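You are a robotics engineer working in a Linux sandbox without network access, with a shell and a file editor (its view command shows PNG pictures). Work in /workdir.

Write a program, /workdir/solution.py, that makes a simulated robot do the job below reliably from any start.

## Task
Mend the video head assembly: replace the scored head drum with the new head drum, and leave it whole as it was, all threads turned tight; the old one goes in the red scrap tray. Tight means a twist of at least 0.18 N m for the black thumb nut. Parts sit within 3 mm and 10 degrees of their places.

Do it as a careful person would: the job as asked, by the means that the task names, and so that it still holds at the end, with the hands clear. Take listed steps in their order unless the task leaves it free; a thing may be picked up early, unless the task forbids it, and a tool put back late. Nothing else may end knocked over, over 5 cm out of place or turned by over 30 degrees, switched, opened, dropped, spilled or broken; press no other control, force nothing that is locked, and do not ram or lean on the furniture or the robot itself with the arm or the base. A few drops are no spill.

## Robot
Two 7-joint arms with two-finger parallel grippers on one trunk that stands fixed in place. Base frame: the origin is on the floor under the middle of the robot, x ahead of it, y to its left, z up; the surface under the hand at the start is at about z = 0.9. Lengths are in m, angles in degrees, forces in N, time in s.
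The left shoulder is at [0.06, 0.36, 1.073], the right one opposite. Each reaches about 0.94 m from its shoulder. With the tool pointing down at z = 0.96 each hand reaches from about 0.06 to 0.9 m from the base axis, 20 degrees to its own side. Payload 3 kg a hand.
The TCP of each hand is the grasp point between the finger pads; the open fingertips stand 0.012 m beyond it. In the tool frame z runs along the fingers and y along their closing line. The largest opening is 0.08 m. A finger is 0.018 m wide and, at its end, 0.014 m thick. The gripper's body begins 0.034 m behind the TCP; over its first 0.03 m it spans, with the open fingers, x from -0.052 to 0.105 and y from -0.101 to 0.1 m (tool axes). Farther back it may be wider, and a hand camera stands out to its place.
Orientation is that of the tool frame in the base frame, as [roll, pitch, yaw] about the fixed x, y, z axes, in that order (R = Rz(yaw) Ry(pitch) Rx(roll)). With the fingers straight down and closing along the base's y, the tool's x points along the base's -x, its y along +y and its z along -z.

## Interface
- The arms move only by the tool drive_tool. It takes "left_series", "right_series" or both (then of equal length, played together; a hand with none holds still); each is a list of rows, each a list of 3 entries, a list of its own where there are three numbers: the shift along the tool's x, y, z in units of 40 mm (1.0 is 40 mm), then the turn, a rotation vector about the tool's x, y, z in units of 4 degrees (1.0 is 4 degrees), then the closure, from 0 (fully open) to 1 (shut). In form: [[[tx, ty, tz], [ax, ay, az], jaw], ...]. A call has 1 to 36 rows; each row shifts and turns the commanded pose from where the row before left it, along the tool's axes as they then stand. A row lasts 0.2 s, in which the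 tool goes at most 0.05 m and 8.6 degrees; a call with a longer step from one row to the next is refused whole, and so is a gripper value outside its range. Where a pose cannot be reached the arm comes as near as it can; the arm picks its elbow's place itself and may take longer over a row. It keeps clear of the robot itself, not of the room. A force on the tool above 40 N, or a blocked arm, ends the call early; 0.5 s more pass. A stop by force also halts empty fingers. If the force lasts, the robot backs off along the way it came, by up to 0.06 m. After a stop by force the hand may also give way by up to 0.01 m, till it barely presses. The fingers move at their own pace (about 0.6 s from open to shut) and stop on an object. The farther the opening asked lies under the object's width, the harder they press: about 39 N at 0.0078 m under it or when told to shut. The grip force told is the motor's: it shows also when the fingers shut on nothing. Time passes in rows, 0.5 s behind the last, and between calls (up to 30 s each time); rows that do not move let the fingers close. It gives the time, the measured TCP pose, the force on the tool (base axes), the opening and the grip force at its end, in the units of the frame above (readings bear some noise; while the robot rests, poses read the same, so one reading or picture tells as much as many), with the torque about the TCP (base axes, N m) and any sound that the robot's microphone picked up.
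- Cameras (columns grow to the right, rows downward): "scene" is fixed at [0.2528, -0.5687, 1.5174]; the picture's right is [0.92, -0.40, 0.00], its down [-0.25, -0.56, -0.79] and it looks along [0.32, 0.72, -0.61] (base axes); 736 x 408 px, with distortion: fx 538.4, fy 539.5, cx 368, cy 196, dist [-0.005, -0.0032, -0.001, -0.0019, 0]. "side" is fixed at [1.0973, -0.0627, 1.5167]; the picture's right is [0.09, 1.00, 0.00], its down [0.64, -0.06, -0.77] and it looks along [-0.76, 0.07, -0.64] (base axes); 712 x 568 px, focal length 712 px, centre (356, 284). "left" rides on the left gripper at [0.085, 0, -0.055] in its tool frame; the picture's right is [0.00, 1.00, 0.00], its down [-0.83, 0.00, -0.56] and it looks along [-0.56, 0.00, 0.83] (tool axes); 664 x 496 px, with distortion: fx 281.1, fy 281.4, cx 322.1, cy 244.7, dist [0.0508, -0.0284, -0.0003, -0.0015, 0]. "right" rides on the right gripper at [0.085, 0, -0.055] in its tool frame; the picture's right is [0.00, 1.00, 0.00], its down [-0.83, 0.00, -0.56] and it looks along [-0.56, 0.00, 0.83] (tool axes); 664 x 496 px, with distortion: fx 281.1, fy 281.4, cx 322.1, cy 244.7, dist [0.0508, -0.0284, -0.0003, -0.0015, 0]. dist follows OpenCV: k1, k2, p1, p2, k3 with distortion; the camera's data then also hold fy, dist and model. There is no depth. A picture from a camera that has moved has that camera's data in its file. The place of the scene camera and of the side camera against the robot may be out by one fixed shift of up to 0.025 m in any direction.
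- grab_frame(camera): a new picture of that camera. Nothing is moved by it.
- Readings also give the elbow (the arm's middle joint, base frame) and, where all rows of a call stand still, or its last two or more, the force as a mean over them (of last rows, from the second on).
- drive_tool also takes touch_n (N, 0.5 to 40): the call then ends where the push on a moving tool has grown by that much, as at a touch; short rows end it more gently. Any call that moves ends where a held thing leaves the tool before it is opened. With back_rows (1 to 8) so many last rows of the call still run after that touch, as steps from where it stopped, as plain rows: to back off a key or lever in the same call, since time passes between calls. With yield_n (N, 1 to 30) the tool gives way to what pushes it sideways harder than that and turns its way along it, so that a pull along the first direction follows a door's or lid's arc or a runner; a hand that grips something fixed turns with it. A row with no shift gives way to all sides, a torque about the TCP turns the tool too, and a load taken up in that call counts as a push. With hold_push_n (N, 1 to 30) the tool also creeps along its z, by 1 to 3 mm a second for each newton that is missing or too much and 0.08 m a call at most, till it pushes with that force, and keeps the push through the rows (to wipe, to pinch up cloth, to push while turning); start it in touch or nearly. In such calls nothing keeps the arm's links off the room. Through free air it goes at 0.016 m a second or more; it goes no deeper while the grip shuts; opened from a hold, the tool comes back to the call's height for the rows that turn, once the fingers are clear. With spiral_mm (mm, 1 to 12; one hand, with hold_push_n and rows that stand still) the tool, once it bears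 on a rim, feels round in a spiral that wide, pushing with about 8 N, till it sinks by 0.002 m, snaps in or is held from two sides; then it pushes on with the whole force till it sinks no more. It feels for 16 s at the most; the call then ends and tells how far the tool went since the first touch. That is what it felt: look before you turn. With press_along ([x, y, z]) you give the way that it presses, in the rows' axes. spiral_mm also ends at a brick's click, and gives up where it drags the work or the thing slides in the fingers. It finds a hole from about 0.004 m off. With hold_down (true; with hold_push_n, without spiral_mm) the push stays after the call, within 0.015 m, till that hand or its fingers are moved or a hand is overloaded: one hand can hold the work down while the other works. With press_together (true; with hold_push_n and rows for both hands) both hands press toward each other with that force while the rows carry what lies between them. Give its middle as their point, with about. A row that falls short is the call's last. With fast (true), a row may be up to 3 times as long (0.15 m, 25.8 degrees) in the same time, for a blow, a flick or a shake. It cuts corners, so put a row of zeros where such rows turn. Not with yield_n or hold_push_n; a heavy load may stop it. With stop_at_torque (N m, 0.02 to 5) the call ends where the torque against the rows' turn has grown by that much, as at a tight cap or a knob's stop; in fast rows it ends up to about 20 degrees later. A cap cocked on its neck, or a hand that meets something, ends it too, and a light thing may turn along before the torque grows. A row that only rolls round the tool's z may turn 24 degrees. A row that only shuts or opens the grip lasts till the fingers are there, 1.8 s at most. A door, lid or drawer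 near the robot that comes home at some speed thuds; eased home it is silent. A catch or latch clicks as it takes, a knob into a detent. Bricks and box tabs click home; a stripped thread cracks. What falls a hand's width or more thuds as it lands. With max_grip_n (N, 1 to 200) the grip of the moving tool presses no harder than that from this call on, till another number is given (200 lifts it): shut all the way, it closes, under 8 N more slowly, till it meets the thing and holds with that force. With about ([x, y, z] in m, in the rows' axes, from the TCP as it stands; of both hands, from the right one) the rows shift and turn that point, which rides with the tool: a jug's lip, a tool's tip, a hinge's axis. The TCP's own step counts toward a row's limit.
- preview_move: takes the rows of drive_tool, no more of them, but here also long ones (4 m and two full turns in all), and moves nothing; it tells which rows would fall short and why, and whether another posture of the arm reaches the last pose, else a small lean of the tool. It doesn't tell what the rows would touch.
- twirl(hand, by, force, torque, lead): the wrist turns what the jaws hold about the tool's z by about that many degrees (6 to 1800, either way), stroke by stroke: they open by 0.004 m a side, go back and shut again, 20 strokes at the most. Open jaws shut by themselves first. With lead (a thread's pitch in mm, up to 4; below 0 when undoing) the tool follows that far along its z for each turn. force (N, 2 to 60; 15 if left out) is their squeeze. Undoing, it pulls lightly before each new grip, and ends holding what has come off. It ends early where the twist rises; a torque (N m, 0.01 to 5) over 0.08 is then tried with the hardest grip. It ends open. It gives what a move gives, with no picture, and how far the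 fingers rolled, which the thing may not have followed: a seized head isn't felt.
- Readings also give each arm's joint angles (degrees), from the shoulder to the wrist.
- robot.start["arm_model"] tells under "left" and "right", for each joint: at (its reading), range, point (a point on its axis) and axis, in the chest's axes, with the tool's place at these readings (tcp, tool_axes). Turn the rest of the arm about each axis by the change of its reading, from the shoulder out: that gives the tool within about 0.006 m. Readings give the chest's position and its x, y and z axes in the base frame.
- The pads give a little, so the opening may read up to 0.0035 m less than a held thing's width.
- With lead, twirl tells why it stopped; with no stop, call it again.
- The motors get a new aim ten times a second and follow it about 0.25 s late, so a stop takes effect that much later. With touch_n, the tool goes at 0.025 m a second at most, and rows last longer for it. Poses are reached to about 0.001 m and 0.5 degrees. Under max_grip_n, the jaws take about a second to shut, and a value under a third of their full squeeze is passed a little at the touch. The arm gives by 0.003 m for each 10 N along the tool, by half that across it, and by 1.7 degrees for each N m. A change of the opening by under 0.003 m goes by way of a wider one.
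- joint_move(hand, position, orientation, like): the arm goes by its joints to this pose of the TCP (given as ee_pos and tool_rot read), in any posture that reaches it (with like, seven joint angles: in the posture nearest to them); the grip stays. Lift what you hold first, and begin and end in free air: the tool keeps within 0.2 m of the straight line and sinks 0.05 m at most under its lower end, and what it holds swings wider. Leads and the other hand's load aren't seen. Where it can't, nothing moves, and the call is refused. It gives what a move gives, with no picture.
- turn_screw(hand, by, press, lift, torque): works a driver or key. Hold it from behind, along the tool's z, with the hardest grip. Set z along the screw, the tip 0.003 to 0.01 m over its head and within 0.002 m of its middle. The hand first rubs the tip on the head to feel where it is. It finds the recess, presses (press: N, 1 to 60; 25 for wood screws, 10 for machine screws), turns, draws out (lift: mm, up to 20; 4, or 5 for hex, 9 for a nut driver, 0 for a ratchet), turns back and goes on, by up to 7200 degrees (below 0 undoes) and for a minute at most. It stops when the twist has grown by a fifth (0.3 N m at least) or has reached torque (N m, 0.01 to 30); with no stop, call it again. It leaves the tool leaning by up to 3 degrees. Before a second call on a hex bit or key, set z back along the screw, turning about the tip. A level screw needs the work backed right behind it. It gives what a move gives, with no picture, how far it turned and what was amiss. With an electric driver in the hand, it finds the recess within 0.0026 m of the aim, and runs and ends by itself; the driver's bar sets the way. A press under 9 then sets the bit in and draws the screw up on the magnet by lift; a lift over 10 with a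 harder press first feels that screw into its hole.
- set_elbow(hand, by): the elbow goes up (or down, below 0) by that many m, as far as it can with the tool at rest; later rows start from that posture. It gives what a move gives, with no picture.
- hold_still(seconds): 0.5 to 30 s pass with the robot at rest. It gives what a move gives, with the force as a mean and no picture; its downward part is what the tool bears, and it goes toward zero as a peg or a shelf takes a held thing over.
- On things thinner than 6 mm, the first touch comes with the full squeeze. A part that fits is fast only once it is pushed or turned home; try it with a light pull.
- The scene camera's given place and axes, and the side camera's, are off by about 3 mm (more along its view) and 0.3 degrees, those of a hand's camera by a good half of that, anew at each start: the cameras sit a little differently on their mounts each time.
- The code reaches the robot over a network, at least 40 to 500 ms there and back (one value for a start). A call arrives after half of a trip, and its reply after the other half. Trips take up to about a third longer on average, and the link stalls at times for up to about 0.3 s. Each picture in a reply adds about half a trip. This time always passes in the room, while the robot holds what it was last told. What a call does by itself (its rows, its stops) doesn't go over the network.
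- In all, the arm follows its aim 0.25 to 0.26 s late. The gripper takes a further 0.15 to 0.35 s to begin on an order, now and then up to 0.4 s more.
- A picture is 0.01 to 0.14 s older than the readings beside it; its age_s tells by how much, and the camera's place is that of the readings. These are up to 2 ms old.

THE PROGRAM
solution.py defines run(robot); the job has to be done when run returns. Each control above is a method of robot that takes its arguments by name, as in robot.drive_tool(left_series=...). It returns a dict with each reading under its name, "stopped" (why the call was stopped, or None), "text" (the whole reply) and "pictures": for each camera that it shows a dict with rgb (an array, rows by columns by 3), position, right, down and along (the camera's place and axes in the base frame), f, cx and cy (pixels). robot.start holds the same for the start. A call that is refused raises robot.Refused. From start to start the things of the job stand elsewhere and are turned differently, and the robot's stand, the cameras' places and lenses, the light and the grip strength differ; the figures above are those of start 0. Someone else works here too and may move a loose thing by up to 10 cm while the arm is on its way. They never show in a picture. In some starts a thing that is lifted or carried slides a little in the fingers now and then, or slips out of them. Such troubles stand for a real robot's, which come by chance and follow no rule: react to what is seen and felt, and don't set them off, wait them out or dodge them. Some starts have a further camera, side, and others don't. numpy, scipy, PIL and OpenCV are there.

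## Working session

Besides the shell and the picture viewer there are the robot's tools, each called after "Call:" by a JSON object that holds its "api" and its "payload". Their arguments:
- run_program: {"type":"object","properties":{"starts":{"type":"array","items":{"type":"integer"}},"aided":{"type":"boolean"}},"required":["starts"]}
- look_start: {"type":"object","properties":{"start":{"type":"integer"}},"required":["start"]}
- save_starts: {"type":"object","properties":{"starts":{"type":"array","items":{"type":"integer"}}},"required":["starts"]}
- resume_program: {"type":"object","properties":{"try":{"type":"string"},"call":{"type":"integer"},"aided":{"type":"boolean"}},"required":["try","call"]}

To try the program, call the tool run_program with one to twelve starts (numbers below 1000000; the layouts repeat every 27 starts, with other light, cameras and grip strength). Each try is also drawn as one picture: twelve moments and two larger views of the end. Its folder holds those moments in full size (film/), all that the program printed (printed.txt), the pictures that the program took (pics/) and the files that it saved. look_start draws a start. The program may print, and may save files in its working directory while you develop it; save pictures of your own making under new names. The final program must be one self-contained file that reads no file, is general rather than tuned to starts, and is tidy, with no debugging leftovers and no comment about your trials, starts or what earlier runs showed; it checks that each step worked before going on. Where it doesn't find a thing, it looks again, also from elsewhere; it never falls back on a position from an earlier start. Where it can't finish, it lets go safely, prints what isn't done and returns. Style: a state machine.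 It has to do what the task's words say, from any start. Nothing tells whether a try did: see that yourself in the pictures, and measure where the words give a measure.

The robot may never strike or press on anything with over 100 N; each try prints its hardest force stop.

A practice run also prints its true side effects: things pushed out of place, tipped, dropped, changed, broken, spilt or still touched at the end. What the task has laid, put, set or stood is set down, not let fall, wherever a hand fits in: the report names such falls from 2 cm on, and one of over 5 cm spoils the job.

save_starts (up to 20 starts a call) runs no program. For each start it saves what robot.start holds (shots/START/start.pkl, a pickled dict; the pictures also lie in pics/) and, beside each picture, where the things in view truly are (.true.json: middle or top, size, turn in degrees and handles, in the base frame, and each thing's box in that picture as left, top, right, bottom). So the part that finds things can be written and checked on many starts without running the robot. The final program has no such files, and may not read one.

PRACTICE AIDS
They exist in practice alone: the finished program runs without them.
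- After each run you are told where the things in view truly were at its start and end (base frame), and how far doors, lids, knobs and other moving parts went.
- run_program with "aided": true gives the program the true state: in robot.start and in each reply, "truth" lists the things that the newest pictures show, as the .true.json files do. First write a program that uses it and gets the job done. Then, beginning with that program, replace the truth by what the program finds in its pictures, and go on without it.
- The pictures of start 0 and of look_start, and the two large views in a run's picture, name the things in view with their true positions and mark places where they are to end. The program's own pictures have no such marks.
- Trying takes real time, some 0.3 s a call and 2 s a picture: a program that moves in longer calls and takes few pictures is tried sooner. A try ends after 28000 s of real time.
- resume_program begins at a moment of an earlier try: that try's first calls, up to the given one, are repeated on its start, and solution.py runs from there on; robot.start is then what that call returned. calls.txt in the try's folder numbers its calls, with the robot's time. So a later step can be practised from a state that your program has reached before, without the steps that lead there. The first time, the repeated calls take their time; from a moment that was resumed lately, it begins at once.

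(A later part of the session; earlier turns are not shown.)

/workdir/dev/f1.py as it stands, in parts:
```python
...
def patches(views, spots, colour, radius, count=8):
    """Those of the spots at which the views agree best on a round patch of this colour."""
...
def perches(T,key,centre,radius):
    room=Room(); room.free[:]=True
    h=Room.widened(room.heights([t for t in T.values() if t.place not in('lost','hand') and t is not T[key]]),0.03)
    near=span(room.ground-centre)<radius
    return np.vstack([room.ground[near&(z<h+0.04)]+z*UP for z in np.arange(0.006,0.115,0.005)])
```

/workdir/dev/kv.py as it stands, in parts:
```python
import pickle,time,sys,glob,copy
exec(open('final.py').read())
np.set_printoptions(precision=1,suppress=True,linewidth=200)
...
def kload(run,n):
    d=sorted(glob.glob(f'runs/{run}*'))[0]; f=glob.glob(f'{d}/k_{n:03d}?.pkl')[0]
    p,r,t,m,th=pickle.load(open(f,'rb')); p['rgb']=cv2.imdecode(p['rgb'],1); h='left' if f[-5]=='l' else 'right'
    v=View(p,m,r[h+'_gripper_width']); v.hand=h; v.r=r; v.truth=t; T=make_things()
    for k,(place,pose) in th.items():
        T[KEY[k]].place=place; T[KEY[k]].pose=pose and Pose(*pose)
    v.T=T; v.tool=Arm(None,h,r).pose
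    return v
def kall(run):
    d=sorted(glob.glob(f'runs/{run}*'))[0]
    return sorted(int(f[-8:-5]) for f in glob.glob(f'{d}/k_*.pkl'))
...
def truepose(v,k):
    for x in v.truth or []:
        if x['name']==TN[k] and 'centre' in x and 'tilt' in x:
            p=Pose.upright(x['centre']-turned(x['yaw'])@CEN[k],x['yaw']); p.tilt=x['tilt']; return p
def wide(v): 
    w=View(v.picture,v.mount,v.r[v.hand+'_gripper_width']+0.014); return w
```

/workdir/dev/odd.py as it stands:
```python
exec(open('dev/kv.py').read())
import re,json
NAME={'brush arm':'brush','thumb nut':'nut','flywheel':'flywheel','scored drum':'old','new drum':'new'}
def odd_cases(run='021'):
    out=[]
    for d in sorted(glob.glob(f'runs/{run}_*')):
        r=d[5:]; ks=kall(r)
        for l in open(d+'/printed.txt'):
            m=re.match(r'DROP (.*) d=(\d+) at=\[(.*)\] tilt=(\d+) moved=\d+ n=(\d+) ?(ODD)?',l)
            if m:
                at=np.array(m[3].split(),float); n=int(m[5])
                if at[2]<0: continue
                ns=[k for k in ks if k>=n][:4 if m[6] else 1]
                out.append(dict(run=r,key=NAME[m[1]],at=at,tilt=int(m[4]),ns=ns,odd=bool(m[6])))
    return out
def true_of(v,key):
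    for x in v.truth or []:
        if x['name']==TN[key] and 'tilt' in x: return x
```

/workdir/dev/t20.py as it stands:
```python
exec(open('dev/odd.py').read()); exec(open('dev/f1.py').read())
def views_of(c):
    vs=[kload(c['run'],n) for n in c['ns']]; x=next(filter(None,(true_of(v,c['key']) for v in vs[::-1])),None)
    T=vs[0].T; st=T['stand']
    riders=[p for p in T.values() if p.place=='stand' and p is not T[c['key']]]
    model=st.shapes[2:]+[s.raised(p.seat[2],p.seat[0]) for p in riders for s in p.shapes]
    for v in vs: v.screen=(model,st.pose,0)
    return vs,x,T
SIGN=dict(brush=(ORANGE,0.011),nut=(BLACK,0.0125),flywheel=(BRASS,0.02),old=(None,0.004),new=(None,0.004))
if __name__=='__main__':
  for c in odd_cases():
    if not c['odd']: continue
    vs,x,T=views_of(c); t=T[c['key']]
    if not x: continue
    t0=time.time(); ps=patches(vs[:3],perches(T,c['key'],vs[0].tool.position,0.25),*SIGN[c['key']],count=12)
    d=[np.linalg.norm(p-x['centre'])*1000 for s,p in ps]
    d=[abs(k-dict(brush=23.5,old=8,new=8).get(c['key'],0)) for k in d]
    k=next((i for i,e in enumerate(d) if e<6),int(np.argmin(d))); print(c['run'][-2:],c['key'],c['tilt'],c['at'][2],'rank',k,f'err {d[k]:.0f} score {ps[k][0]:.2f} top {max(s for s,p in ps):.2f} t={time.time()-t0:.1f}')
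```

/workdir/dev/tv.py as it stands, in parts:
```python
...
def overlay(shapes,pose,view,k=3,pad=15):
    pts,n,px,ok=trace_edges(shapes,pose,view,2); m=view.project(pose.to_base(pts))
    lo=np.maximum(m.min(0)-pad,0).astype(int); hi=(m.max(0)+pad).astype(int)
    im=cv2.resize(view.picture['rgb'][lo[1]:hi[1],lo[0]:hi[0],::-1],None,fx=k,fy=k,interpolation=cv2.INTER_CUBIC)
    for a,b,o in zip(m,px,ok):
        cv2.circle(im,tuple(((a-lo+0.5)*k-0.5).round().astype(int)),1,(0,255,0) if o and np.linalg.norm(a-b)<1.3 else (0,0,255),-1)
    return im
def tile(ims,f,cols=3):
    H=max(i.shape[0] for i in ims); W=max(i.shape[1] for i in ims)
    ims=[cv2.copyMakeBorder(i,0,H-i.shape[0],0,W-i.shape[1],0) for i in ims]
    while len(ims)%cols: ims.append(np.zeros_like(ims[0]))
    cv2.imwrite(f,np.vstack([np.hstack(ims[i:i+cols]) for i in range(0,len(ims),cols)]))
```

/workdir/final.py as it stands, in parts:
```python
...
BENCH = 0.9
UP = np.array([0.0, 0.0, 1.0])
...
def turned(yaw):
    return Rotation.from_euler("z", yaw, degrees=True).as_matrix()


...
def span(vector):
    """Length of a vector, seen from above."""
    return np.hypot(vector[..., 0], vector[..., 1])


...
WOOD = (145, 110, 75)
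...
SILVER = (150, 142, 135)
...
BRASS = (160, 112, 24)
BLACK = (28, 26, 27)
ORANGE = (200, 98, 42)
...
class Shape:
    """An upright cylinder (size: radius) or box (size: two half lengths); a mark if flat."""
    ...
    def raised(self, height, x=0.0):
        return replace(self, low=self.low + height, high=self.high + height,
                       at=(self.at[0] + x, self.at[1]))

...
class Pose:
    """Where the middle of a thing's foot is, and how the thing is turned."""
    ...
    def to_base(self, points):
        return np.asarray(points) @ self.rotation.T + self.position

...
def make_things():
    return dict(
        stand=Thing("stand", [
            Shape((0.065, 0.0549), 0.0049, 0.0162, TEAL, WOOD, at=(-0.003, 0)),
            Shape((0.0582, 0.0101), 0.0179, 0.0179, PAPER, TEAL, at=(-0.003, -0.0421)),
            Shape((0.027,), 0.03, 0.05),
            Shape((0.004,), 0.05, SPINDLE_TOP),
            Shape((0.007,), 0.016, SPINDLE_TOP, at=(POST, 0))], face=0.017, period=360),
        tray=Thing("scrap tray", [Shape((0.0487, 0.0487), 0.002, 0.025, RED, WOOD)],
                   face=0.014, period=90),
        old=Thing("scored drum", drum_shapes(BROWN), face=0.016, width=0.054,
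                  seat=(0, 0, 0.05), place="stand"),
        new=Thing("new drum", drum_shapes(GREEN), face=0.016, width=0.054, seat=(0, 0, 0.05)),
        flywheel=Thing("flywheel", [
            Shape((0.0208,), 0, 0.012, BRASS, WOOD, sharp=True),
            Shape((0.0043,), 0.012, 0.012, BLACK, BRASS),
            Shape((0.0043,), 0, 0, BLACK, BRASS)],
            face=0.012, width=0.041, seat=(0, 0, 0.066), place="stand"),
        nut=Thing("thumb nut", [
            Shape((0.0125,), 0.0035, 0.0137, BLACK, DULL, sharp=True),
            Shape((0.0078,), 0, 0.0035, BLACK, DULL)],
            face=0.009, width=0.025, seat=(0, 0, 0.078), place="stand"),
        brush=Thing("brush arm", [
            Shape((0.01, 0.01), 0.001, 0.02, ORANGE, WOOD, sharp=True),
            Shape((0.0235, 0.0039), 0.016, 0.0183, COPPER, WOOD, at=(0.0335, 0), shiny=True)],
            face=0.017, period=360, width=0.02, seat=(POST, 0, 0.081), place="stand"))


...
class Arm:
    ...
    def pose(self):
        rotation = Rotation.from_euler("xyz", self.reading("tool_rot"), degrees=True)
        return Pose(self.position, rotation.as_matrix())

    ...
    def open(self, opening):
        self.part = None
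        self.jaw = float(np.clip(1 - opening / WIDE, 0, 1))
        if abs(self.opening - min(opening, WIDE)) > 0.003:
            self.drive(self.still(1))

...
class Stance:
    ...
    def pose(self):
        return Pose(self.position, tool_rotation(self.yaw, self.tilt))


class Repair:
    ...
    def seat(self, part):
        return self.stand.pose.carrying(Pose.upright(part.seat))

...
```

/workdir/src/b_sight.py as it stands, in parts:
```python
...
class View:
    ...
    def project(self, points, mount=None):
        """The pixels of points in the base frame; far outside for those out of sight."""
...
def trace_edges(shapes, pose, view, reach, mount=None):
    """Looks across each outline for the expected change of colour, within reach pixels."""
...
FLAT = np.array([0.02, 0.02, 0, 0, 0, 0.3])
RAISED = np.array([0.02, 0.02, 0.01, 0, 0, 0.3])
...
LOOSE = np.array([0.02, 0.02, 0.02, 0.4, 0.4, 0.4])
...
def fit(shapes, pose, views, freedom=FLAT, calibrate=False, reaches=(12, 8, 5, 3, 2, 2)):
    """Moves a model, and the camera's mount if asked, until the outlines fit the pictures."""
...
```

```bash
cd /workdir && sh build.sh && cat src_v1/a_things.py src_v1/b_sight.py src_v1/c_room.py src_v1/d_arm.py src_v1/e_job.py > final_v1.py && cat > dev/t21.py <<'EOF'
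# regression: fit accuracy of loose parts, held parts and seated parts, old source against new
import sys
s=open('dev/kv.py').read().replace("final.py",sys.argv[1]); exec(s)
from collections import defaultdict
R=defaultdict(list); rng=np.random.default_rng(0)
for run in sorted(glob.glob('runs/020_*')):
    run=run[5:]
    for n in kall(run+'')[4:]:
        try: v=kload(run,n) if run[-6:]!='start1' else None
        except Exception as e: continue
        if v is None or not v.mount.any(): continue
        for k in ('old','new','flywheel','nut','brush'):
            t=v.T[k]; p=truepose(v,k)
            if not p or p.tilt>1: continue
            if span(p.position-v.tool.position)>0.03: continue
            if t.place=='hand':
                m=fit(t.shapes,Pose(p.position+rng.normal(0,0.0005,3),p.rotation),[wide(v)],RAISED,reaches=(4,3,2))
            elif t.place=='stand':
                if any(o.place=='stand' and o.seat and o.seat[2]>t.seat[2] for o in v.T.values()): continue
                m=fit(t.shapes,Pose(p.position+rng.normal(0,0.0007,3),p.rotation),[v],RAISED)
            else:
                m=fit(t.shapes,Pose(p.position+rng.normal(0,0.002,3)*[1,1,0],p.rotation),[v])
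            R[k,t.place].append([*((m.pose.position-p.position)@v.tool.rotation*1000),m.share])
for key in sorted(R):
    a=np.array(R[key]); print(key,len(a),'mean',a.mean(0)[:3],'sd',a.std(0)[:3],'max',np.abs(a).max(0)[:3],f'share {a[:,3].mean():.2f} min {a[:,3].min():.2f}')
EOF
(python3 dev/t21.py final_v1.py > v/r1.txt 2>&1 &) ; python3 dev/t21.py final.py > v/r2.txt 2>&1; sleep 5; cat v/r1.txt; echo; cat v/r2.txt
```

```text
('brush', 'bench') 28 mean [ 0.4 -0.1  0. ] sd [0.6 0.4 0. ] max [1.5 1.2 0. ] share 0.86 min 0.51
('brush', 'hand') 17 mean [0.5 0.1 0.1] sd [1.5 0.4 1.2] max [4.3 0.8 4.1] share 0.85 min 0.65
('brush', 'stand') 35 mean [ 0.9  0.2 -1.7] sd [1.2 0.5 3. ] max [3.3 1.3 8.5] share 0.92 min 0.72
('flywheel', 'bench') 33 mean [-0.1 -0.  -0. ] sd [0.5 0.5 0. ] max [1.2 1.3 0. ] share 0.85 min 0.46
('flywheel', 'hand') 21 mean [ 0.1  0.1 -0.5] sd [0.5 0.5 0.6] max [1.2 0.9 1.8] share 0.85 min 0.56
('flywheel', 'lost') 3 mean [0.8 0.4 0. ] sd [0.3 0.3 0. ] max [1.  0.7 0. ] share 0.88 min 0.82
('flywheel', 'stand') 27 mean [ 0.4  0.1 -0.1] sd [2.6 0.6 2.7] max [10.1  1.5 10.7] share 0.81 min 0.60
('new', 'bench') 35 mean [-0.5 -0.2 -0. ] sd [0.6 0.4 0.2] max [1.8 1.1 0.9] share 0.99 min 0.83
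('new', 'hand') 12 mean [-0.2 -0.2 -0.3] sd [0.5 0.5 0.4] max [1.4 1.2 1.1] share 0.96 min 0.72
('new', 'lost') 2 mean [-0.2 -0.1  0. ] sd [0.3 0.5 0. ] max [0.5 0.5 0. ] share 1.00 min 1.00
('new', 'stand') 19 mean [-0.6 -0.2  0.8] sd [0.5 0.4 0.5] max [1.6 1.1 2.1] share 0.90 min 0.86
('nut', 'bench') 27 mean [0.3 0.3 0. ] sd [1.  1.3 0. ] max [3.9 6.5 0. ] share 0.92 min 0.00
('nut', 'hand') 15 mean [-1.2  0.   0.5] sd [0.8 0.4 0.6] max [2.9 0.7 1.5] share 0.86 min 0.52
('nut', 'stand') 17 mean [-1.2  0.   1.8] sd [0.6 0.4 0.5] max [2.6 0.9 2.7] share 0.99 min 0.90
('old', 'bench') 3 mean [-0.3 -0.1  0. ] sd [0.2 0.3 0. ] max [0.5 0.4 0. ] share 0.99 min 0.98
('old', 'hand') 10 mean [-0.2  0.1 -0.2] sd [0.7 0.4 0.4] max [1.1 0.6 0.8] share 0.98 min 0.94
('old', 'stand') 10 mean [ 0.6  0.2 -0.7] sd [1.3 0.6 2.9] max [4.2 1.4 9.3] share 0.83 min 0.52
('old', 'tray') 22 mean [0. 0. 0.] sd [0.5 0.7 0. ] max [1.2 1.8 0. ] share 1.00 min 0.99

('brush', 'bench') 28 mean [ 0.4 -0.1  0. ] sd [0.6 0.4 0. ] max [1.5 1.2 0. ] share 0.86 min 0.51
('brush', 'hand') 17 mean [0.5 0.1 0.1] sd [1.5 0.4 1.2] max [4.3 0.8 4.1] share 0.85 min 0.65
('brush', 'stand') 35 mean [ 0.9  0.2 -1.7] sd [1.2 0.5 3. ] max [3.3 1.3 8.5] share 0.92 min 0.72
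('flywheel', 'bench') 33 mean [-0.1 -0.  -0. ] sd [0.5 0.5 0. ] max [1.2 0.9 0. ] share 0.85 min 0.51
('flywheel', 'hand') 21 mean [ 0.   0.1 -0.5] sd [0.5 0.5 0.5] max [1.2 0.9 1.8] share 0.83 min 0.54
('flywheel', 'lost') 3 mean [0.7 0.5 0. ] sd [0.3 0.4 0. ] max [1.  0.8 0. ] share 0.87 min 0.79
('flywheel', 'stand') 27 mean [ 0.4  0.1 -0.1] sd [1.  0.6 1. ] max [2.7 1.1 3. ] share 0.80 min 0.63
('new', 'bench') 35 mean [-0.5 -0.2 -0. ] sd [0.6 0.4 0.2] max [1.8 1.1 0.9] share 0.99 min 0.83
('new', 'hand') 12 mean [-0.2 -0.2 -0.3] sd [0.5 0.5 0.4] max [1.4 1.2 1.1] share 0.96 min 0.72
('new', 'lost') 2 mean [-0.2 -0.1  0. ] sd [0.3 0.5 0. ] max [0.5 0.5 0. ] share 1.00 min 1.00
('new', 'stand') 19 mean [-0.6 -0.2  0.8] sd [0.5 0.4 0.5] max [1.6 1.1 2.1] share 0.90 min 0.86
('nut', 'bench') 27 mean [0.4 0.3 0. ] sd [1.  1.3 0. ] max [3.9 6.5 0. ] share 0.88 min 0.00
('nut', 'hand') 15 mean [-0.9  0.   0.3] sd [0.8 0.4 0.6] max [2.5 0.8 1.2] share 0.70 min 0.39
('nut', 'stand') 17 mean [-0.9  0.   1.4] sd [0.7 0.4 0.6] max [2.4 1.  2.2] share 0.94 min 0.75
('old', 'bench') 3 mean [-0.3 -0.1  0. ] sd [0.2 0.3 0. ] max [0.5 0.4 0. ] share 0.99 min 0.98
('old', 'hand') 10 mean [-0.2  0.1 -0.2] sd [0.7 0.4 0.4] max [1.1 0.6 0.8] share 0.98 min 0.94
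('old', 'stand') 10 mean [ 0.6  0.2 -0.7] sd [1.3 0.6 2.9] max [4.2 1.4 9.3] share 0.83 min 0.52
('old', 'tray') 22 mean [0. 0. 0.] sd [0.5 0.7 0. ] max [1.2 1.8 0. ] share 1.00 min 0.99
```

```bash
cd /workdir && for r in runs/019_* runs/020_*; do grep -B3 -A0 "slipped out" $r/log.txt | grep -v "^--" | sed "s|^|${r#runs/} |" | cut -c1-230 | grep -v hold_ ; done | head -70
```

```text
020_start1   130 t=375.7 drive left_=1 max_g=30 p=[0.6692, 0.3984, 0.9146] r=[-179.6, -0.2, 117.2] F=[-0.1, 0.2, 0.8] w=0.0414 
020_start1   131 t=378.0 drive left_=4 p=[0.6695, 0.3994, 0.9615] r=[179.9, -0.2, 117.2] F=[-0.1, 0.1, -0.6] w=0.0017 stopped in row 4 (left hand): the held thing left the tool; the commanded pose is now the measured one
020_start1   !! pick_up: Setback the flywheel slipped out of the fingers
020_start1 == install flywheel
020_start1   147 t=400.7 drive left_=17 p=[0.717, 0.2536, 0.9706] r=[-179.8, -0.4, 128.3] F=[0.2, -0.5, -0.7] w=0.0001 stopped in row 10 (left hand): the held thing left the tool; the commanded pose is now the measured one
020_start1   !! install: Setback the flywheel slipped out of the fingers
020_start10 == install new drum
020_start10   117 t=378.2 drive right=9 p=[0.661, -0.0026, 1.0274] r=[179.8, -0.3, 144.9] F=[0.3, 0.6, 0.7] w=0.0214 stopped in row 9 (right hand): the held thing left the tool; the commanded pose is now the measured one
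020_start10   !! install: Setback the new drum slipped out of the fingers
020_start10   130 t=395.9 drive right=1 max_g=30 p=[0.589, 0.0512, 0.9158] r=[-179.7, 0.1, -163.8] F=[0.7, -1.0, -0.5] w=0.0554 
020_start10   131 t=398.1 drive right=4 p=[0.5877, 0.0491, 0.9614] r=[179.7, 0.1, -163.8] F=[-0.5, 0.1, -0.8] w=0.0357 stopped in row 4 (right hand): the held thing left the tool; the commanded pose is now the measured one
020_start10   !! pick_up: Setback the new drum slipped out of the fingers
020_start26   45 t=263.9 drive left_=1 p=[0.5685, -0.0879, 1.0235] r=[180.0, 0.2, -122.6] F=[0.8, -0.7, 0.4] w=0.0248 
020_start26   46 t=266.8 drive left_=13 p=[0.5701, 0.0843, 0.9652] r=[180.0, 0.0, -122.3] F=[0.0, 1.2, 0.1] w=0.0052 heard: thud | stopped in row 12 (left hand): the held thing left the tool; the commanded pose is now the measured
020_start26   !! park: Setback the thumb nut slipped out of the fingers
020_start26 == install flywheel
020_start26   133 t=403.0 drive right=13 p=[0.5692, 0.0298, 1.0243] r=[180.0, -0.4, 147.4] F=[0.8, -1.9, 0.0] w=0.0047 stopped in row 9 (right hand): the held thing left the tool; the commanded pose is now the measured one
020_start26   !! install: Setback the flywheel slipped out of the fingers
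020_start6   58 t=303.5 drive right=1 max_g=30 p=[0.7826, -0.0674, 0.9817] r=[-179.7, 4.8, -123.2] F=[-0.4, -0.8, -0.8] w=0.0417 
020_start6   59 t=306.4 drive right=10 touch=15 p=[0.7819, -0.0676, 1.0138] r=[179.9, 5.0, -123.2] F=[-0.2, 0.3, 0.2] w=0.01 stopped in row 10 (right hand): the held thing left the tool; the commanded pose is now the measured one
020_start6   !! take_off: Setback the flywheel slipped out of the fingers
020_start7 == install thumb nut
020_start7   162 t=430.8 drive left_=14 p=[0.5756, 0.0819, 1.0256] r=[179.9, -0.1, 110.6] F=[-0.4, -0.4, 0.1] w=0.0 heard: thud | stopped in row 14 (left hand): the held thing left the tool; the commanded pose is now the measured 
020_start7   !! install: Setback the thumb nut slipped out of the fingers
020_start9   106 t=361.0 drive left_=1 max_g=30 p=[0.7933, 0.1767, 0.9153] r=[-179.6, 0.1, 53.4] F=[-0.4, -0.1, -0.2] w=0.0556 
020_start9   107 t=363.2 drive left_=4 p=[0.7928, 0.1784, 0.9595] r=[179.9, 0.3, 53.4] F=[0.1, 0.2, 0.7] w=0.0253 stopped in row 4 (left hand): the held thing left the tool; the commanded pose is now the measured one
020_start9   !! pick_up: Setback the new drum slipped out of the fingers
```

```bash
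cd /workdir && cat dev/tv.py | sed -n '/def overlay/,$p' && cat > dev/f2.py <<'EOF'
def rolled(roll):
    return Rotation.from_euler("x", roll, degrees=True).as_matrix()

HEART=dict(brush=[0.01],nut=[0.0086],flywheel=[0.006],old=[0,0.016],new=[0,0.016])
def tumbles(key, thing, seed):
    rolls, step = ((0, 90, 180, 270), 15) if thing.period else ((0, 30, 60, 90, 120, 150, 180), 30)
    for roll in rolls:
        for yaw in range(0, 360 if thing.period or roll % 180 else 1, step):
            rotation = turned(yaw) @ rolled(roll)
            for z in HEART[key]:
                if len(HEART[key])==1 or rotation[2,2]*(z-thing.height/2)>-1e-4:
                    yield Pose(seed - z * rotation[:, 2], rotation)

def support(m): return m.found-0.4*m.shown

def glance(shapes,pose,views):
    f=np.concatenate([trace_edges(shapes,pose,v,4)[3] for v in views])
    return f.sum()-0.4*len(f)

def fallen(key,thing,views,seeds,keep=16):
    hull=thing.hull
    poses=[p for s in seeds for p in tumbles(key,thing,s) if p.to_base(hull)[:,2].min()>BENCH-0.008]
    poses.sort(key=lambda p:-glance(thing.shapes,p,views))
    ms=[fit(thing.shapes,p,views,LOOSE,reaches=(8,5,3,2)) for p in poses[:keep]]
    ms=[m for m in ms if m.pose.to_base(hull)[:,2].min()>BENCH-0.004]
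    return sorted(ms,key=lambda m:-support(m)),len(poses)
EOF
cat > dev/t22.py <<'EOF'
exec(open('dev/t20.py').read().split("if __name__")[0]); exec(open('dev/f2.py').read())
from multiprocessing import Pool
cv2.setNumThreads(1)
def one(c):
    vs,x,T=views_of(c); t=T[c['key']]
    if not x: return ''
    t0=time.time(); ps=patches(vs[:3],perches(T,c['key'],vs[0].tool.position,0.25),*SIGN[c['key']],count=6)
    ms,n=fallen(c['key'],t,vs,[p for s,p in ps])
    if not ms: return f"{c['run'][-2:]} {c['key']} {c['tilt']} z={c['at'][2]} NONE"
    out=f"{c['run'][-2:]} {c['key']:8s} {x['tilt']:3d} z={c['at'][2]:3.0f} t={time.time()-t0:4.1f} n={n}"
    last=None;k=0
    for m in ms:
        if last is not None and np.linalg.norm(m.pose.position-last.position)<0.004: continue
        last=m.pose; e=np.linalg.norm(m.pose.to_base(CEN[c['key']])-x['centre'])*1000
        out+=f" | e={e:.1f} lean={m.pose.lean:.0f} {m.share:.2f} s={support(m):.0f}"; k+=1
        if k>1: break
    return out
if __name__=='__main__':
    cs=sorted([c for c in odd_cases() if c['odd'] and (len(sys.argv)<2 or c['key'] in sys.argv[1:])],key=lambda c:c['key'])
    with Pool(2) as p:
        for o in p.imap(one,cs): print(o,flush=True)
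EOF
OMP_NUM_THREADS=1 python3 dev/t22.py
```

```text
def overlay(shapes,pose,view,k=3,pad=15):
    pts,n,px,ok=trace_edges(shapes,pose,view,2); m=view.project(pose.to_base(pts))
    lo=np.maximum(m.min(0)-pad,0).astype(int); hi=(m.max(0)+pad).astype(int)
    im=cv2.resize(view.picture['rgb'][lo[1]:hi[1],lo[0]:hi[0],::-1],None,fx=k,fy=k,interpolation=cv2.INTER_CUBIC)
    for a,b,o in zip(m,px,ok):
        cv2.circle(im,tuple(((a-lo+0.5)*k-0.5).round().astype(int)),1,(0,255,0) if o and np.linalg.norm(a-b)<1.3 else (0,0,255),-1)
    return im
def tile(ims,f,cols=3):
    H=max(i.shape[0] for i in ims); W=max(i.shape[1] for i in ims)
    ims=[cv2.copyMakeBorder(i,0,H-i.shape[0],0,W-i.shape[1],0) for i in ims]
    while len(ims)%cols: ims.append(np.zeros_like(ims[0]))
    cv2.imwrite(f,np.vstack([np.hstack(ims[i:i+cols]) for i in range(0,len(ims),cols)]))
11 brush     90 z= 10 t=16.6 n=576 | e=1.3 lean=96 0.91 s=310 | e=2.8 lean=178 0.69 s=174
12 brush    180 z= 10 t=12.3 n=576 | e=1.7 lean=179 0.97 s=349 | e=1.5 lean=89 0.71 s=188
13 brush      0 z= 93 t=16.0 n=576 | e=1.4 lean=1 0.96 s=337 | e=1.1 lean=71 0.59 s=113
13 brush     90 z= 10 t=16.2 n=576 | e=1.3 lean=91 0.82 s=258 | e=2.6 lean=5 0.73 s=201
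14 brush    180 z= 10 t=13.4 n=576 | e=0.7 lean=178 0.92 s=268 | e=383.2 lean=105 0.47 s=22
15 brush     90 z= 33 t=15.9 n=576 | e=33.4 lean=95 0.71 s=177 | e=33.7 lean=84 0.66 s=154
16 brush      7 z= 14 t=15.2 n=576 | e=1.2 lean=6 0.82 s=253 | e=2.4 lean=174 0.77 s=216
19 brush      0 z= 93 t=20.6 n=576 | e=0.9 lean=0 0.94 s=322 | e=1.5 lean=175 0.79 s=185
19 brush     90 z= 10 t=13.5 n=576 | e=1.0 lean=91 0.91 s=314 | e=1.0 lean=2 0.78 s=238
20 brush    161 z= 20 t=13.1 n=576 | e=0.7 lean=161 0.98 s=352 | e=2.8 lean=91 0.64 s=149
11 flywheel 180 z=  6 t= 8.3 n=336 | e=0.2 lean=2 0.85 s=217 | e=0.1 lean=178 0.85 s=217
12 flywheel 153 z= 15 t=10.4 n=336 | e=1.5 lean=27 0.78 s=190 | e=1.6 lean=153 0.77 s=186
14 flywheel   0 z= 72 t=13.5 n=312 | e=1.2 lean=177 0.77 s=130 | e=1.6 lean=12 0.69 s=112
15 flywheel  45 z= 19 t=10.8 n=312 | e=3.6 lean=140 0.64 s=118 | e=3.9 lean=42 0.63 s=117
16 flywheel  52 z= 86 t= 5.9 n=312 | e=281.2 lean=72 0.48 s=24 | e=269.9 lean=121 0.46 s=18
17 flywheel  90 z= 21 t= 5.9 n=252 | e=0.6 lean=91 0.67 s=136 | e=2.7 lean=125 0.43 s=15
18 flywheel 180 z=  6 t= 7.5 n=336 | e=0.7 lean=179 0.94 s=269 | e=0.7 lean=2 0.94 s=268
19 flywheel  42 z= 84 t= 6.0 n=276 | e=265.6 lean=99 0.49 s=22 | e=265.9 lean=81 0.48 s=21
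20 flywheel  90 z= 39 t= 5.7 n=216 | e=1.4 lean=88 0.75 s=120 | e=1.4 lean=92 0.68 s=97
11 new        0 z=100 t= 5.0 n=228 | e=1.0 lean=0 1.00 s=372 | e=2.3 lean=179 0.65 s=128
13 new      163 z= 15 t= 3.7 n=106 | e=2.5 lean=167 0.75 s=184 | e=165.9 lean=87 0.51 s=37
14 new      148 z= 21 t= 5.5 n=226 | e=45.3 lean=163 0.71 s=160 | e=2.1 lean=153 0.60 s=104
15 new       26 z= 19 t= 7.4 n=202 | e=1.2 lean=28 0.96 s=348 | e=3.7 lean=154 0.73 s=173
16 new       90 z= 28 t= 8.2 n=252 | e=0.8 lean=94 0.59 s=82 | e=240.9 lean=91 0.58 s=57
17 new       24 z= 19 t= 5.7 n=372 | e=0.7 lean=25 1.00 s=371 | e=2.4 lean=151 0.82 s=222
19 new      180 z=  8 t= 4.2 n=228 | e=142.1 lean=175 0.71 s=128 | e=3.0 lean=173 0.56 s=81
12 nut      180 z=  7 t= 6.1 n=372 | e=0.6 lean=166 0.99 s=165
13 nut      180 z=  7 t= 6.6 n=372 | e=1.3 lean=173 0.99 s=164 | e=4.0 lean=1 1.00 s=163
14 nut      180 z=  7 t= 7.8 n=372 | e=2.4 lean=171 0.93 s=137
15 nut      180 z= 25 t= 7.7 n=372 | e=6.4 lean=42 0.62 s=62 | e=1.4 lean=142 0.64 s=60
16 nut      117 z= 76 t= 6.9 n=372 | e=1.7 lean=60 0.66 s=64 | e=1.4 lean=125 0.62 s=61
17 nut        0 z= 25 t= 7.0 n=372 | e=3.7 lean=171 0.85 s=123 | e=0.7 lean=6 0.85 s=123
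18 nut      180 z= 25 t= 8.5 n=372 | e=3.1 lean=152 0.72 s=71 | e=6.0 lean=88 0.65 s=71
19 nut      180 z=  7 t= 7.3 n=372 | e=12.0 lean=148 0.43 s=8
20 nut      164 z= 10 t= 6.4 n=372 | e=0.9 lean=155 0.89 s=134 | e=1.6 lean=131 0.85 s=130
11 old      180 z=  8 t= 2.7 n=84 | e=3.4 lean=172 0.64 s=127 | e=121.2 lean=118 0.31 s=-38
14 old       12 z= 13 t= 3.0 n=108 | e=1.3 lean=13 0.91 s=316 | e=2.5 lean=163 0.74 s=180
15 old      180 z=  8 t= 4.5 n=132 | e=56.2 lean=172 0.71 s=152 | e=2.4 lean=173 0.56 s=82
16 old       90 z= 78 t= 4.5 n=204 | e=170.2 lean=179 0.78 s=198 | e=155.2 lean=172 0.49 s=48
17 old       42 z= 42 t= 5.2 n=300 | e=0.5 lean=42 0.93 s=331 | e=3.6 lean=146 0.74 s=179
18 old       29 z= 20 t= 6.0 n=346 | e=1.1 lean=30 1.00 s=372 | e=2.4 lean=153 0.81 s=213
19 old        0 z= 58 t= 3.7 n=154 | e=246.5 lean=151 0.45 s=15 | e=250.6 lean=28 0.40 s=1
19 old        0 z=100 t= 5.6 n=276 | e=0.9 lean=0 1.00 s=372 | e=3.0 lean=175 0.74 s=179
20 old       48 z= 84 t= 3.3 n=132 | e=11.1 lean=149 0.35 s=-25 | e=90.5 lean=168 0.30 s=-49
```

```bash
cd /workdir && cat > dev/t23.py <<'EOF'
exec(open('dev/t20.py').read().split("if __name__")[0]); exec(open('dev/f2.py').read())
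def crop(v,c,r=60,k=2.4):
    u,w=v.project(np.array(c,float)).astype(int); im=cv2.copyMakeBorder(v.picture['rgb'][...,::-1],r,r,r,r,0)
    u=np.clip(u,0,663); w=np.clip(w,0,495)
    return cv2.resize(im[w:w+2*r,u:u+2*r],None,fx=k,fy=k,interpolation=cv2.INTER_CUBIC)
if __name__=='__main__':
    ims=[]
    for a in sys.argv[1:]:
        r,key=a.split(':')
        for c in odd_cases():
            if c['odd'] and c['run'][-2:]==r and c['key']==key:
                vs,x,T=views_of(c); ims+=[crop(v,x['centre']) for v in vs]
    tile(ims,'v/a.png',4)
EOF
python3 dev/t23.py 19:new 15:old 16:flywheel 20:old 16:new
```

```text
(no output)
```

View /workdir/v/a.png

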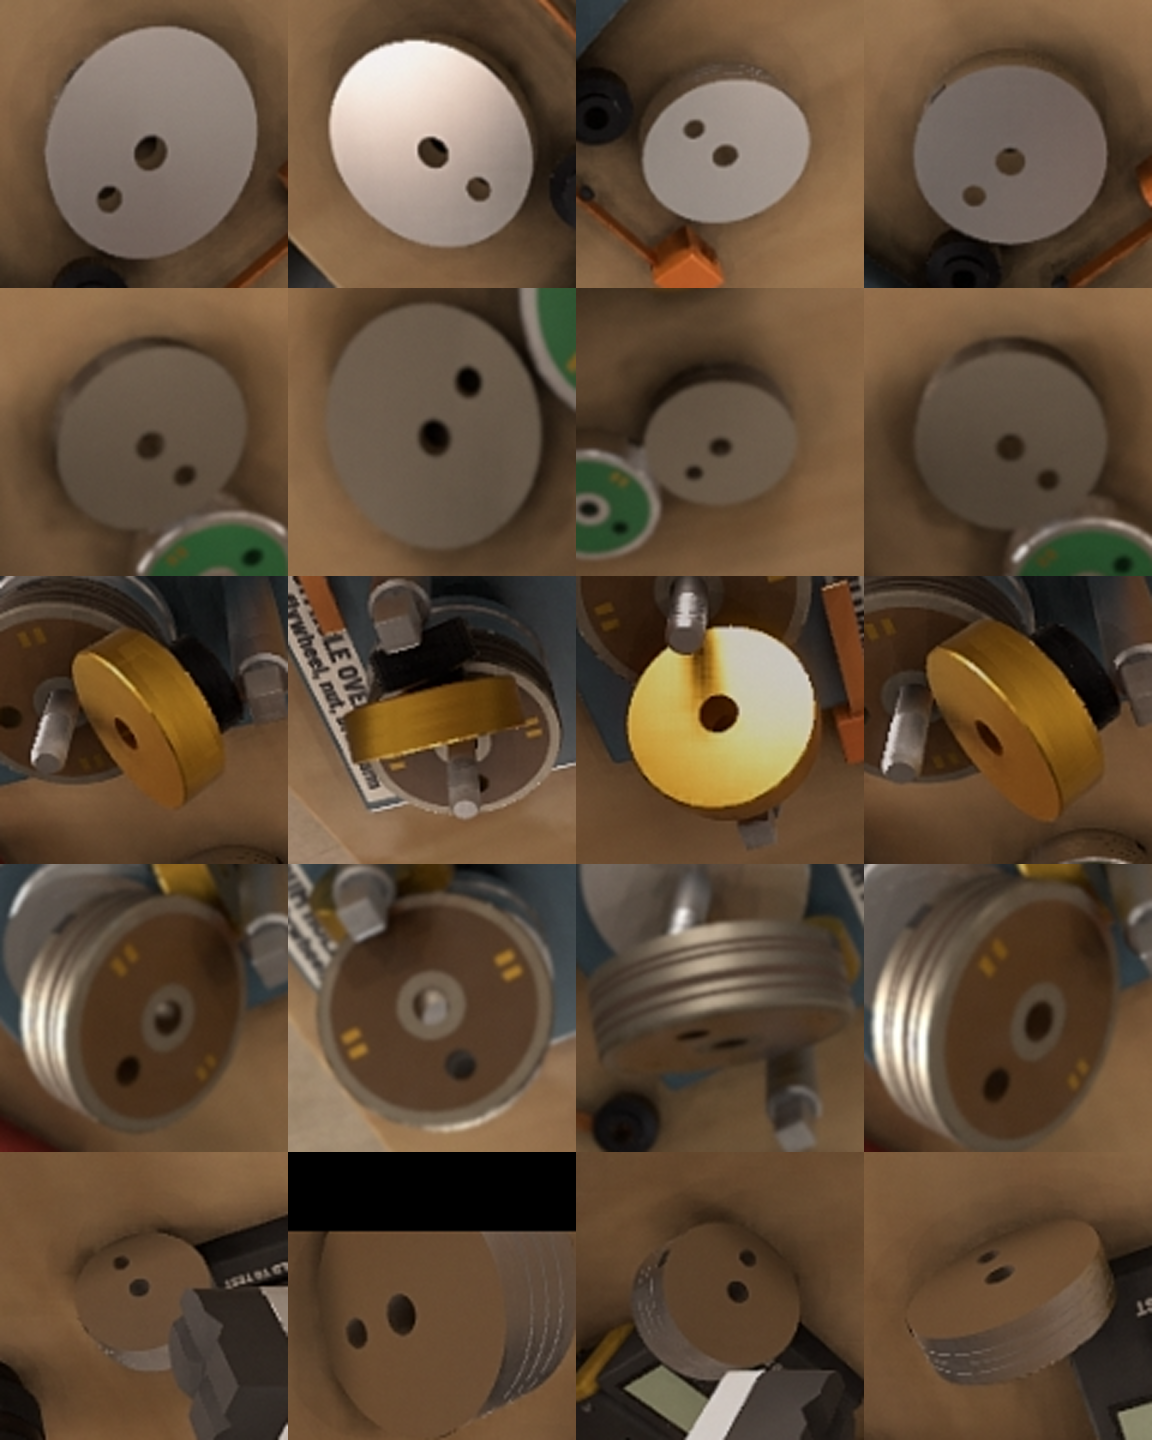

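```bash
cd /workdir && cat > dev/t24.py <<'EOF'
exec(open('dev/t23.py').read().split("if __name__")[0])
ims=[]
for a in sys.argv[1:]:
    r,key=a.split(':')
    for c in odd_cases():
        if c['odd'] and c['run'][-2:]==r and c['key']==key:
            vs,x,T=views_of(c); t=T[key]
            R=rolled(180); p=Pose(np.array(x['centre'])-R@CEN[key],R)
            for fr in (FLAT,LOOSE):
                m=fit(t.shapes,p,vs,fr); print(a,m.share,(m.pose.to_base(CEN[key])-x['centre'])*1000,m.pose.lean, vs[0].mount*1000)
            ims+=[overlay(t.shapes,m.pose,v,k=3 if key!='nut' else 5) for v in vs]
tile(ims,'v/a.png',4)
EOF
python3 dev/t24.py 19:new 15:old 11:old
```

```text
Traceback (most recent call last):
  File "/workdir/dev/t24.py", line 1, in <module>
    exec(open('dev/t23.py').read().split("if __name__")[0])
    ~~~~^^^^^^^^^^^^^^^^^^^^^^^^^^^^^^^^^^^^^^^^^^^^^^^^^^^
  File "<string>", line 1
    exec(open('dev/t20.py').read().split("
                                         ^
SyntaxError: unterminated string literal (detected at line 1)
```

View /workdir/v/a.png

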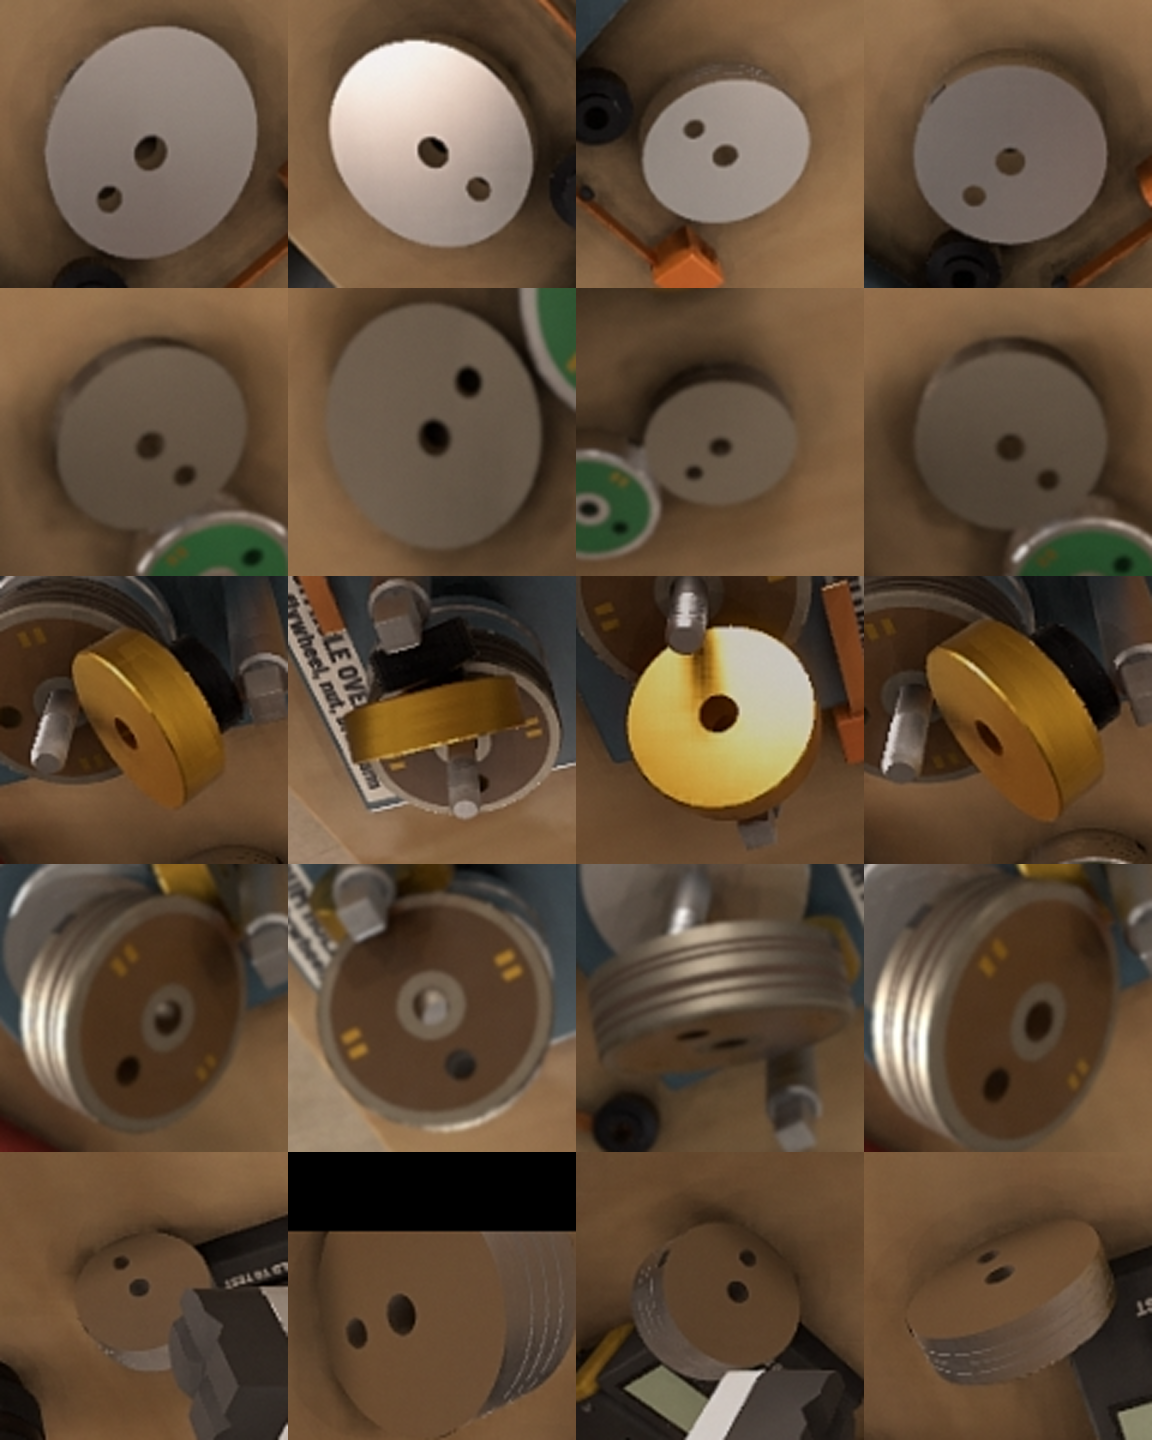

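```bash
cd /workdir && cat > dev/ob.py <<'EOF'
exec(open('dev/odd.py').read()); exec(open('dev/f1.py').read()); exec(open('dev/f2.py').read())
def views_of(c):
    vs=[kload(c['run'],n) for n in c['ns']]; x=next(filter(None,(true_of(v,c['key']) for v in vs[::-1])),None)
    T=vs[0].T; st=T['stand']
    riders=[p for p in T.values() if p.place=='stand' and p is not T[c['key']]]
    model=st.shapes[2:]+[s.raised(p.seat[2],p.seat[0]) for p in riders for s in p.shapes]
    for v in vs: v.screen=(model,st.pose,0)
    return vs,x,T
SIGN=dict(brush=(ORANGE,0.011),nut=(BLACK,0.0125),flywheel=(BRASS,0.02),old=(None,0.004),new=(None,0.004))
def crop(v,c,r=60,k=2.4):
    u,w=v.project(np.array(c,float)).astype(int); im=cv2.copyMakeBorder(v.picture['rgb'][...,::-1],r,r,r,r,0)
    u=np.clip(u,0,663); w=np.clip(w,0,495)
    return cv2.resize(im[w:w+2*r,u:u+2*r],None,fx=k,fy=k,interpolation=cv2.INTER_CUBIC)
EOF
sed -i "1s|.*|exec(open('dev/ob.py').read())|" dev/t22.py dev/t23.py dev/t24.py; python3 dev/t24.py 19:new 15:old 11:old
```

```text
19:new 0.3950381679389313 [-0.9  0.1  0. ] 180.0 [-1.3  0.5 -0.5 -1.1  0.5  0.7]
19:new 0.5782442748091603 [-0.1 -0.3  3.2] 171.72313598521873 [-1.3  0.5 -0.5 -1.1  0.5  0.7]
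15:old 0.4255725190839695 [-0.9 -1.2  0. ] 180.0 [ 0.5 -0.  -1.9  0.3  1.5  0.7]
15:old 0.5591603053435115 [-0.3 -0.5  2.4] 172.8177686960796 [ 0.5 -0.  -1.9  0.3  1.5  0.7]
11:old 0.41603053435114506 [-0.2  1.6  0. ] 180.0 [ 0.3 -0.4 -1.3  1.2  0.2 -0. ]
11:old 0.6412213740458015 [-0.6  0.4  3.5] 171.20770386758784 [ 0.3 -0.4 -1.3  1.2  0.2 -0. ]
```

View /workdir/v/a.png

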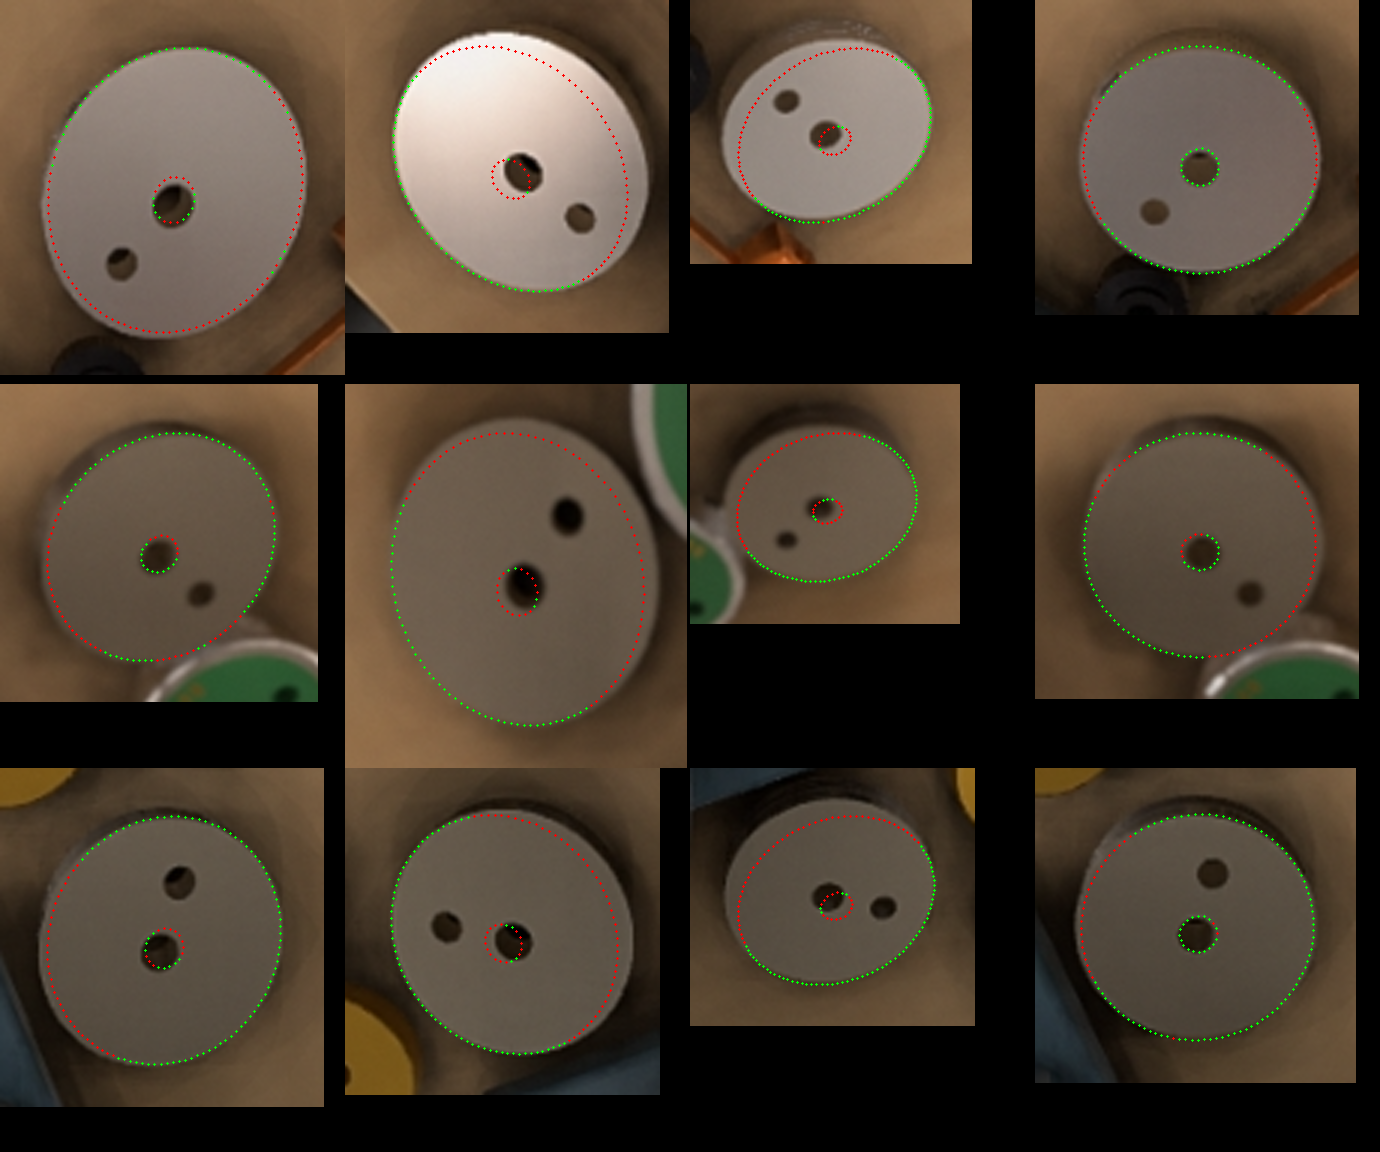

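```bash
cd /workdir && cat > dev/t25.py <<'EOF'
exec(open('dev/ob.py').read())
for a in sys.argv[1:]:
    r,key=a.split(':')
    for c in odd_cases():
        if c['odd'] and c['run'][-2:]==r and c['key']==key:
            vs,x,T=views_of(c); t=T[key]; print(x)
            for rad in (0.0266,0.027,0.0275):
              sh=[Shape((rad,),0,0,SILVER,WOOD,shiny=True),Shape((0.0043,),0,0,BLACK,SILVER)]
              for dz in (-0.004,0,0.004,0.008):
                R=rolled(180); p=Pose(np.array(x['centre'])-R@CEN[key]+dz*UP,R)
                m=fit(sh,p,vs,RAISED,reaches=(5,3,2,2)); print(a,rad,dz,f'{m.share:.2f}',(m.pose.to_base(CEN[key])-x['centre'])*1000)
EOF
python3 dev/t25.py 19:new 11:old
```

```text
{'name': 'new head drum', 'centre': [0.605, 0.053, 0.908], 'size': [0.054, 0.054, 0.016], 'yaw': -74.0, 'tilt': 180, 'foot_top_z': [0.9, 0.916]}
19:new 0.0266 -0.004 0.40 [-0.9  0.1 -0. ]
19:new 0.0266 0 0.48 [ 1.  -1.3  2.6]
19:new 0.0266 0.004 0.48 [ 1.  -1.3  2.6]
19:new 0.0266 0.008 0.48 [ 1.  -1.3  2.6]
19:new 0.027 -0.004 0.55 [ 0.8 -1.2  2. ]
19:new 0.027 0 0.54 [ 0.9 -1.1  1.9]
19:new 0.027 0.004 0.54 [ 0.9 -1.1  1.9]
19:new 0.027 0.008 0.54 [ 0.9 -1.1  1.9]
19:new 0.0275 -0.004 0.74 [ 0.8 -0.8  1. ]
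19:new 0.0275 0 0.73 [ 0.8 -0.8  1. ]
19:new 0.0275 0.004 0.73 [ 0.8 -0.8  1. ]
19:new 0.0275 0.008 0.74 [ 0.8 -0.8  1. ]
{'name': 'scored head drum', 'centre': [0.717, 0.13, 0.908], 'size': [0.054, 0.054, 0.016], 'yaw': 146.0, 'tilt': 180, 'foot_top_z': [0.9, 0.916]}
11:old 0.0266 -0.004 0.41 [-1.6  0.5  0.3]
11:old 0.0266 0 0.53 [-0.  -0.8  2.8]
11:old 0.0266 0.004 0.52 [-0.  -0.8  2.8]
11:old 0.0266 0.008 0.52 [-0.  -0.8  2.8]
11:old 0.027 -0.004 0.61 [-0.1 -0.6  2.1]
11:old 0.027 0 0.60 [-0.1 -0.6  2.1]
11:old 0.027 0.004 0.61 [-0.1 -0.6  2.1]
11:old 0.027 0.008 0.60 [-0.1 -0.6  2.1]
11:old 0.0275 -0.004 0.82 [-0.2 -0.4  1.1]
11:old 0.0275 0 0.82 [-0.2 -0.4  1.1]
11:old 0.0275 0.004 0.82 [-0.2 -0.4  1.1]
11:old 0.0275 0.008 0.82 [-0.2 -0.4  1.1]
```

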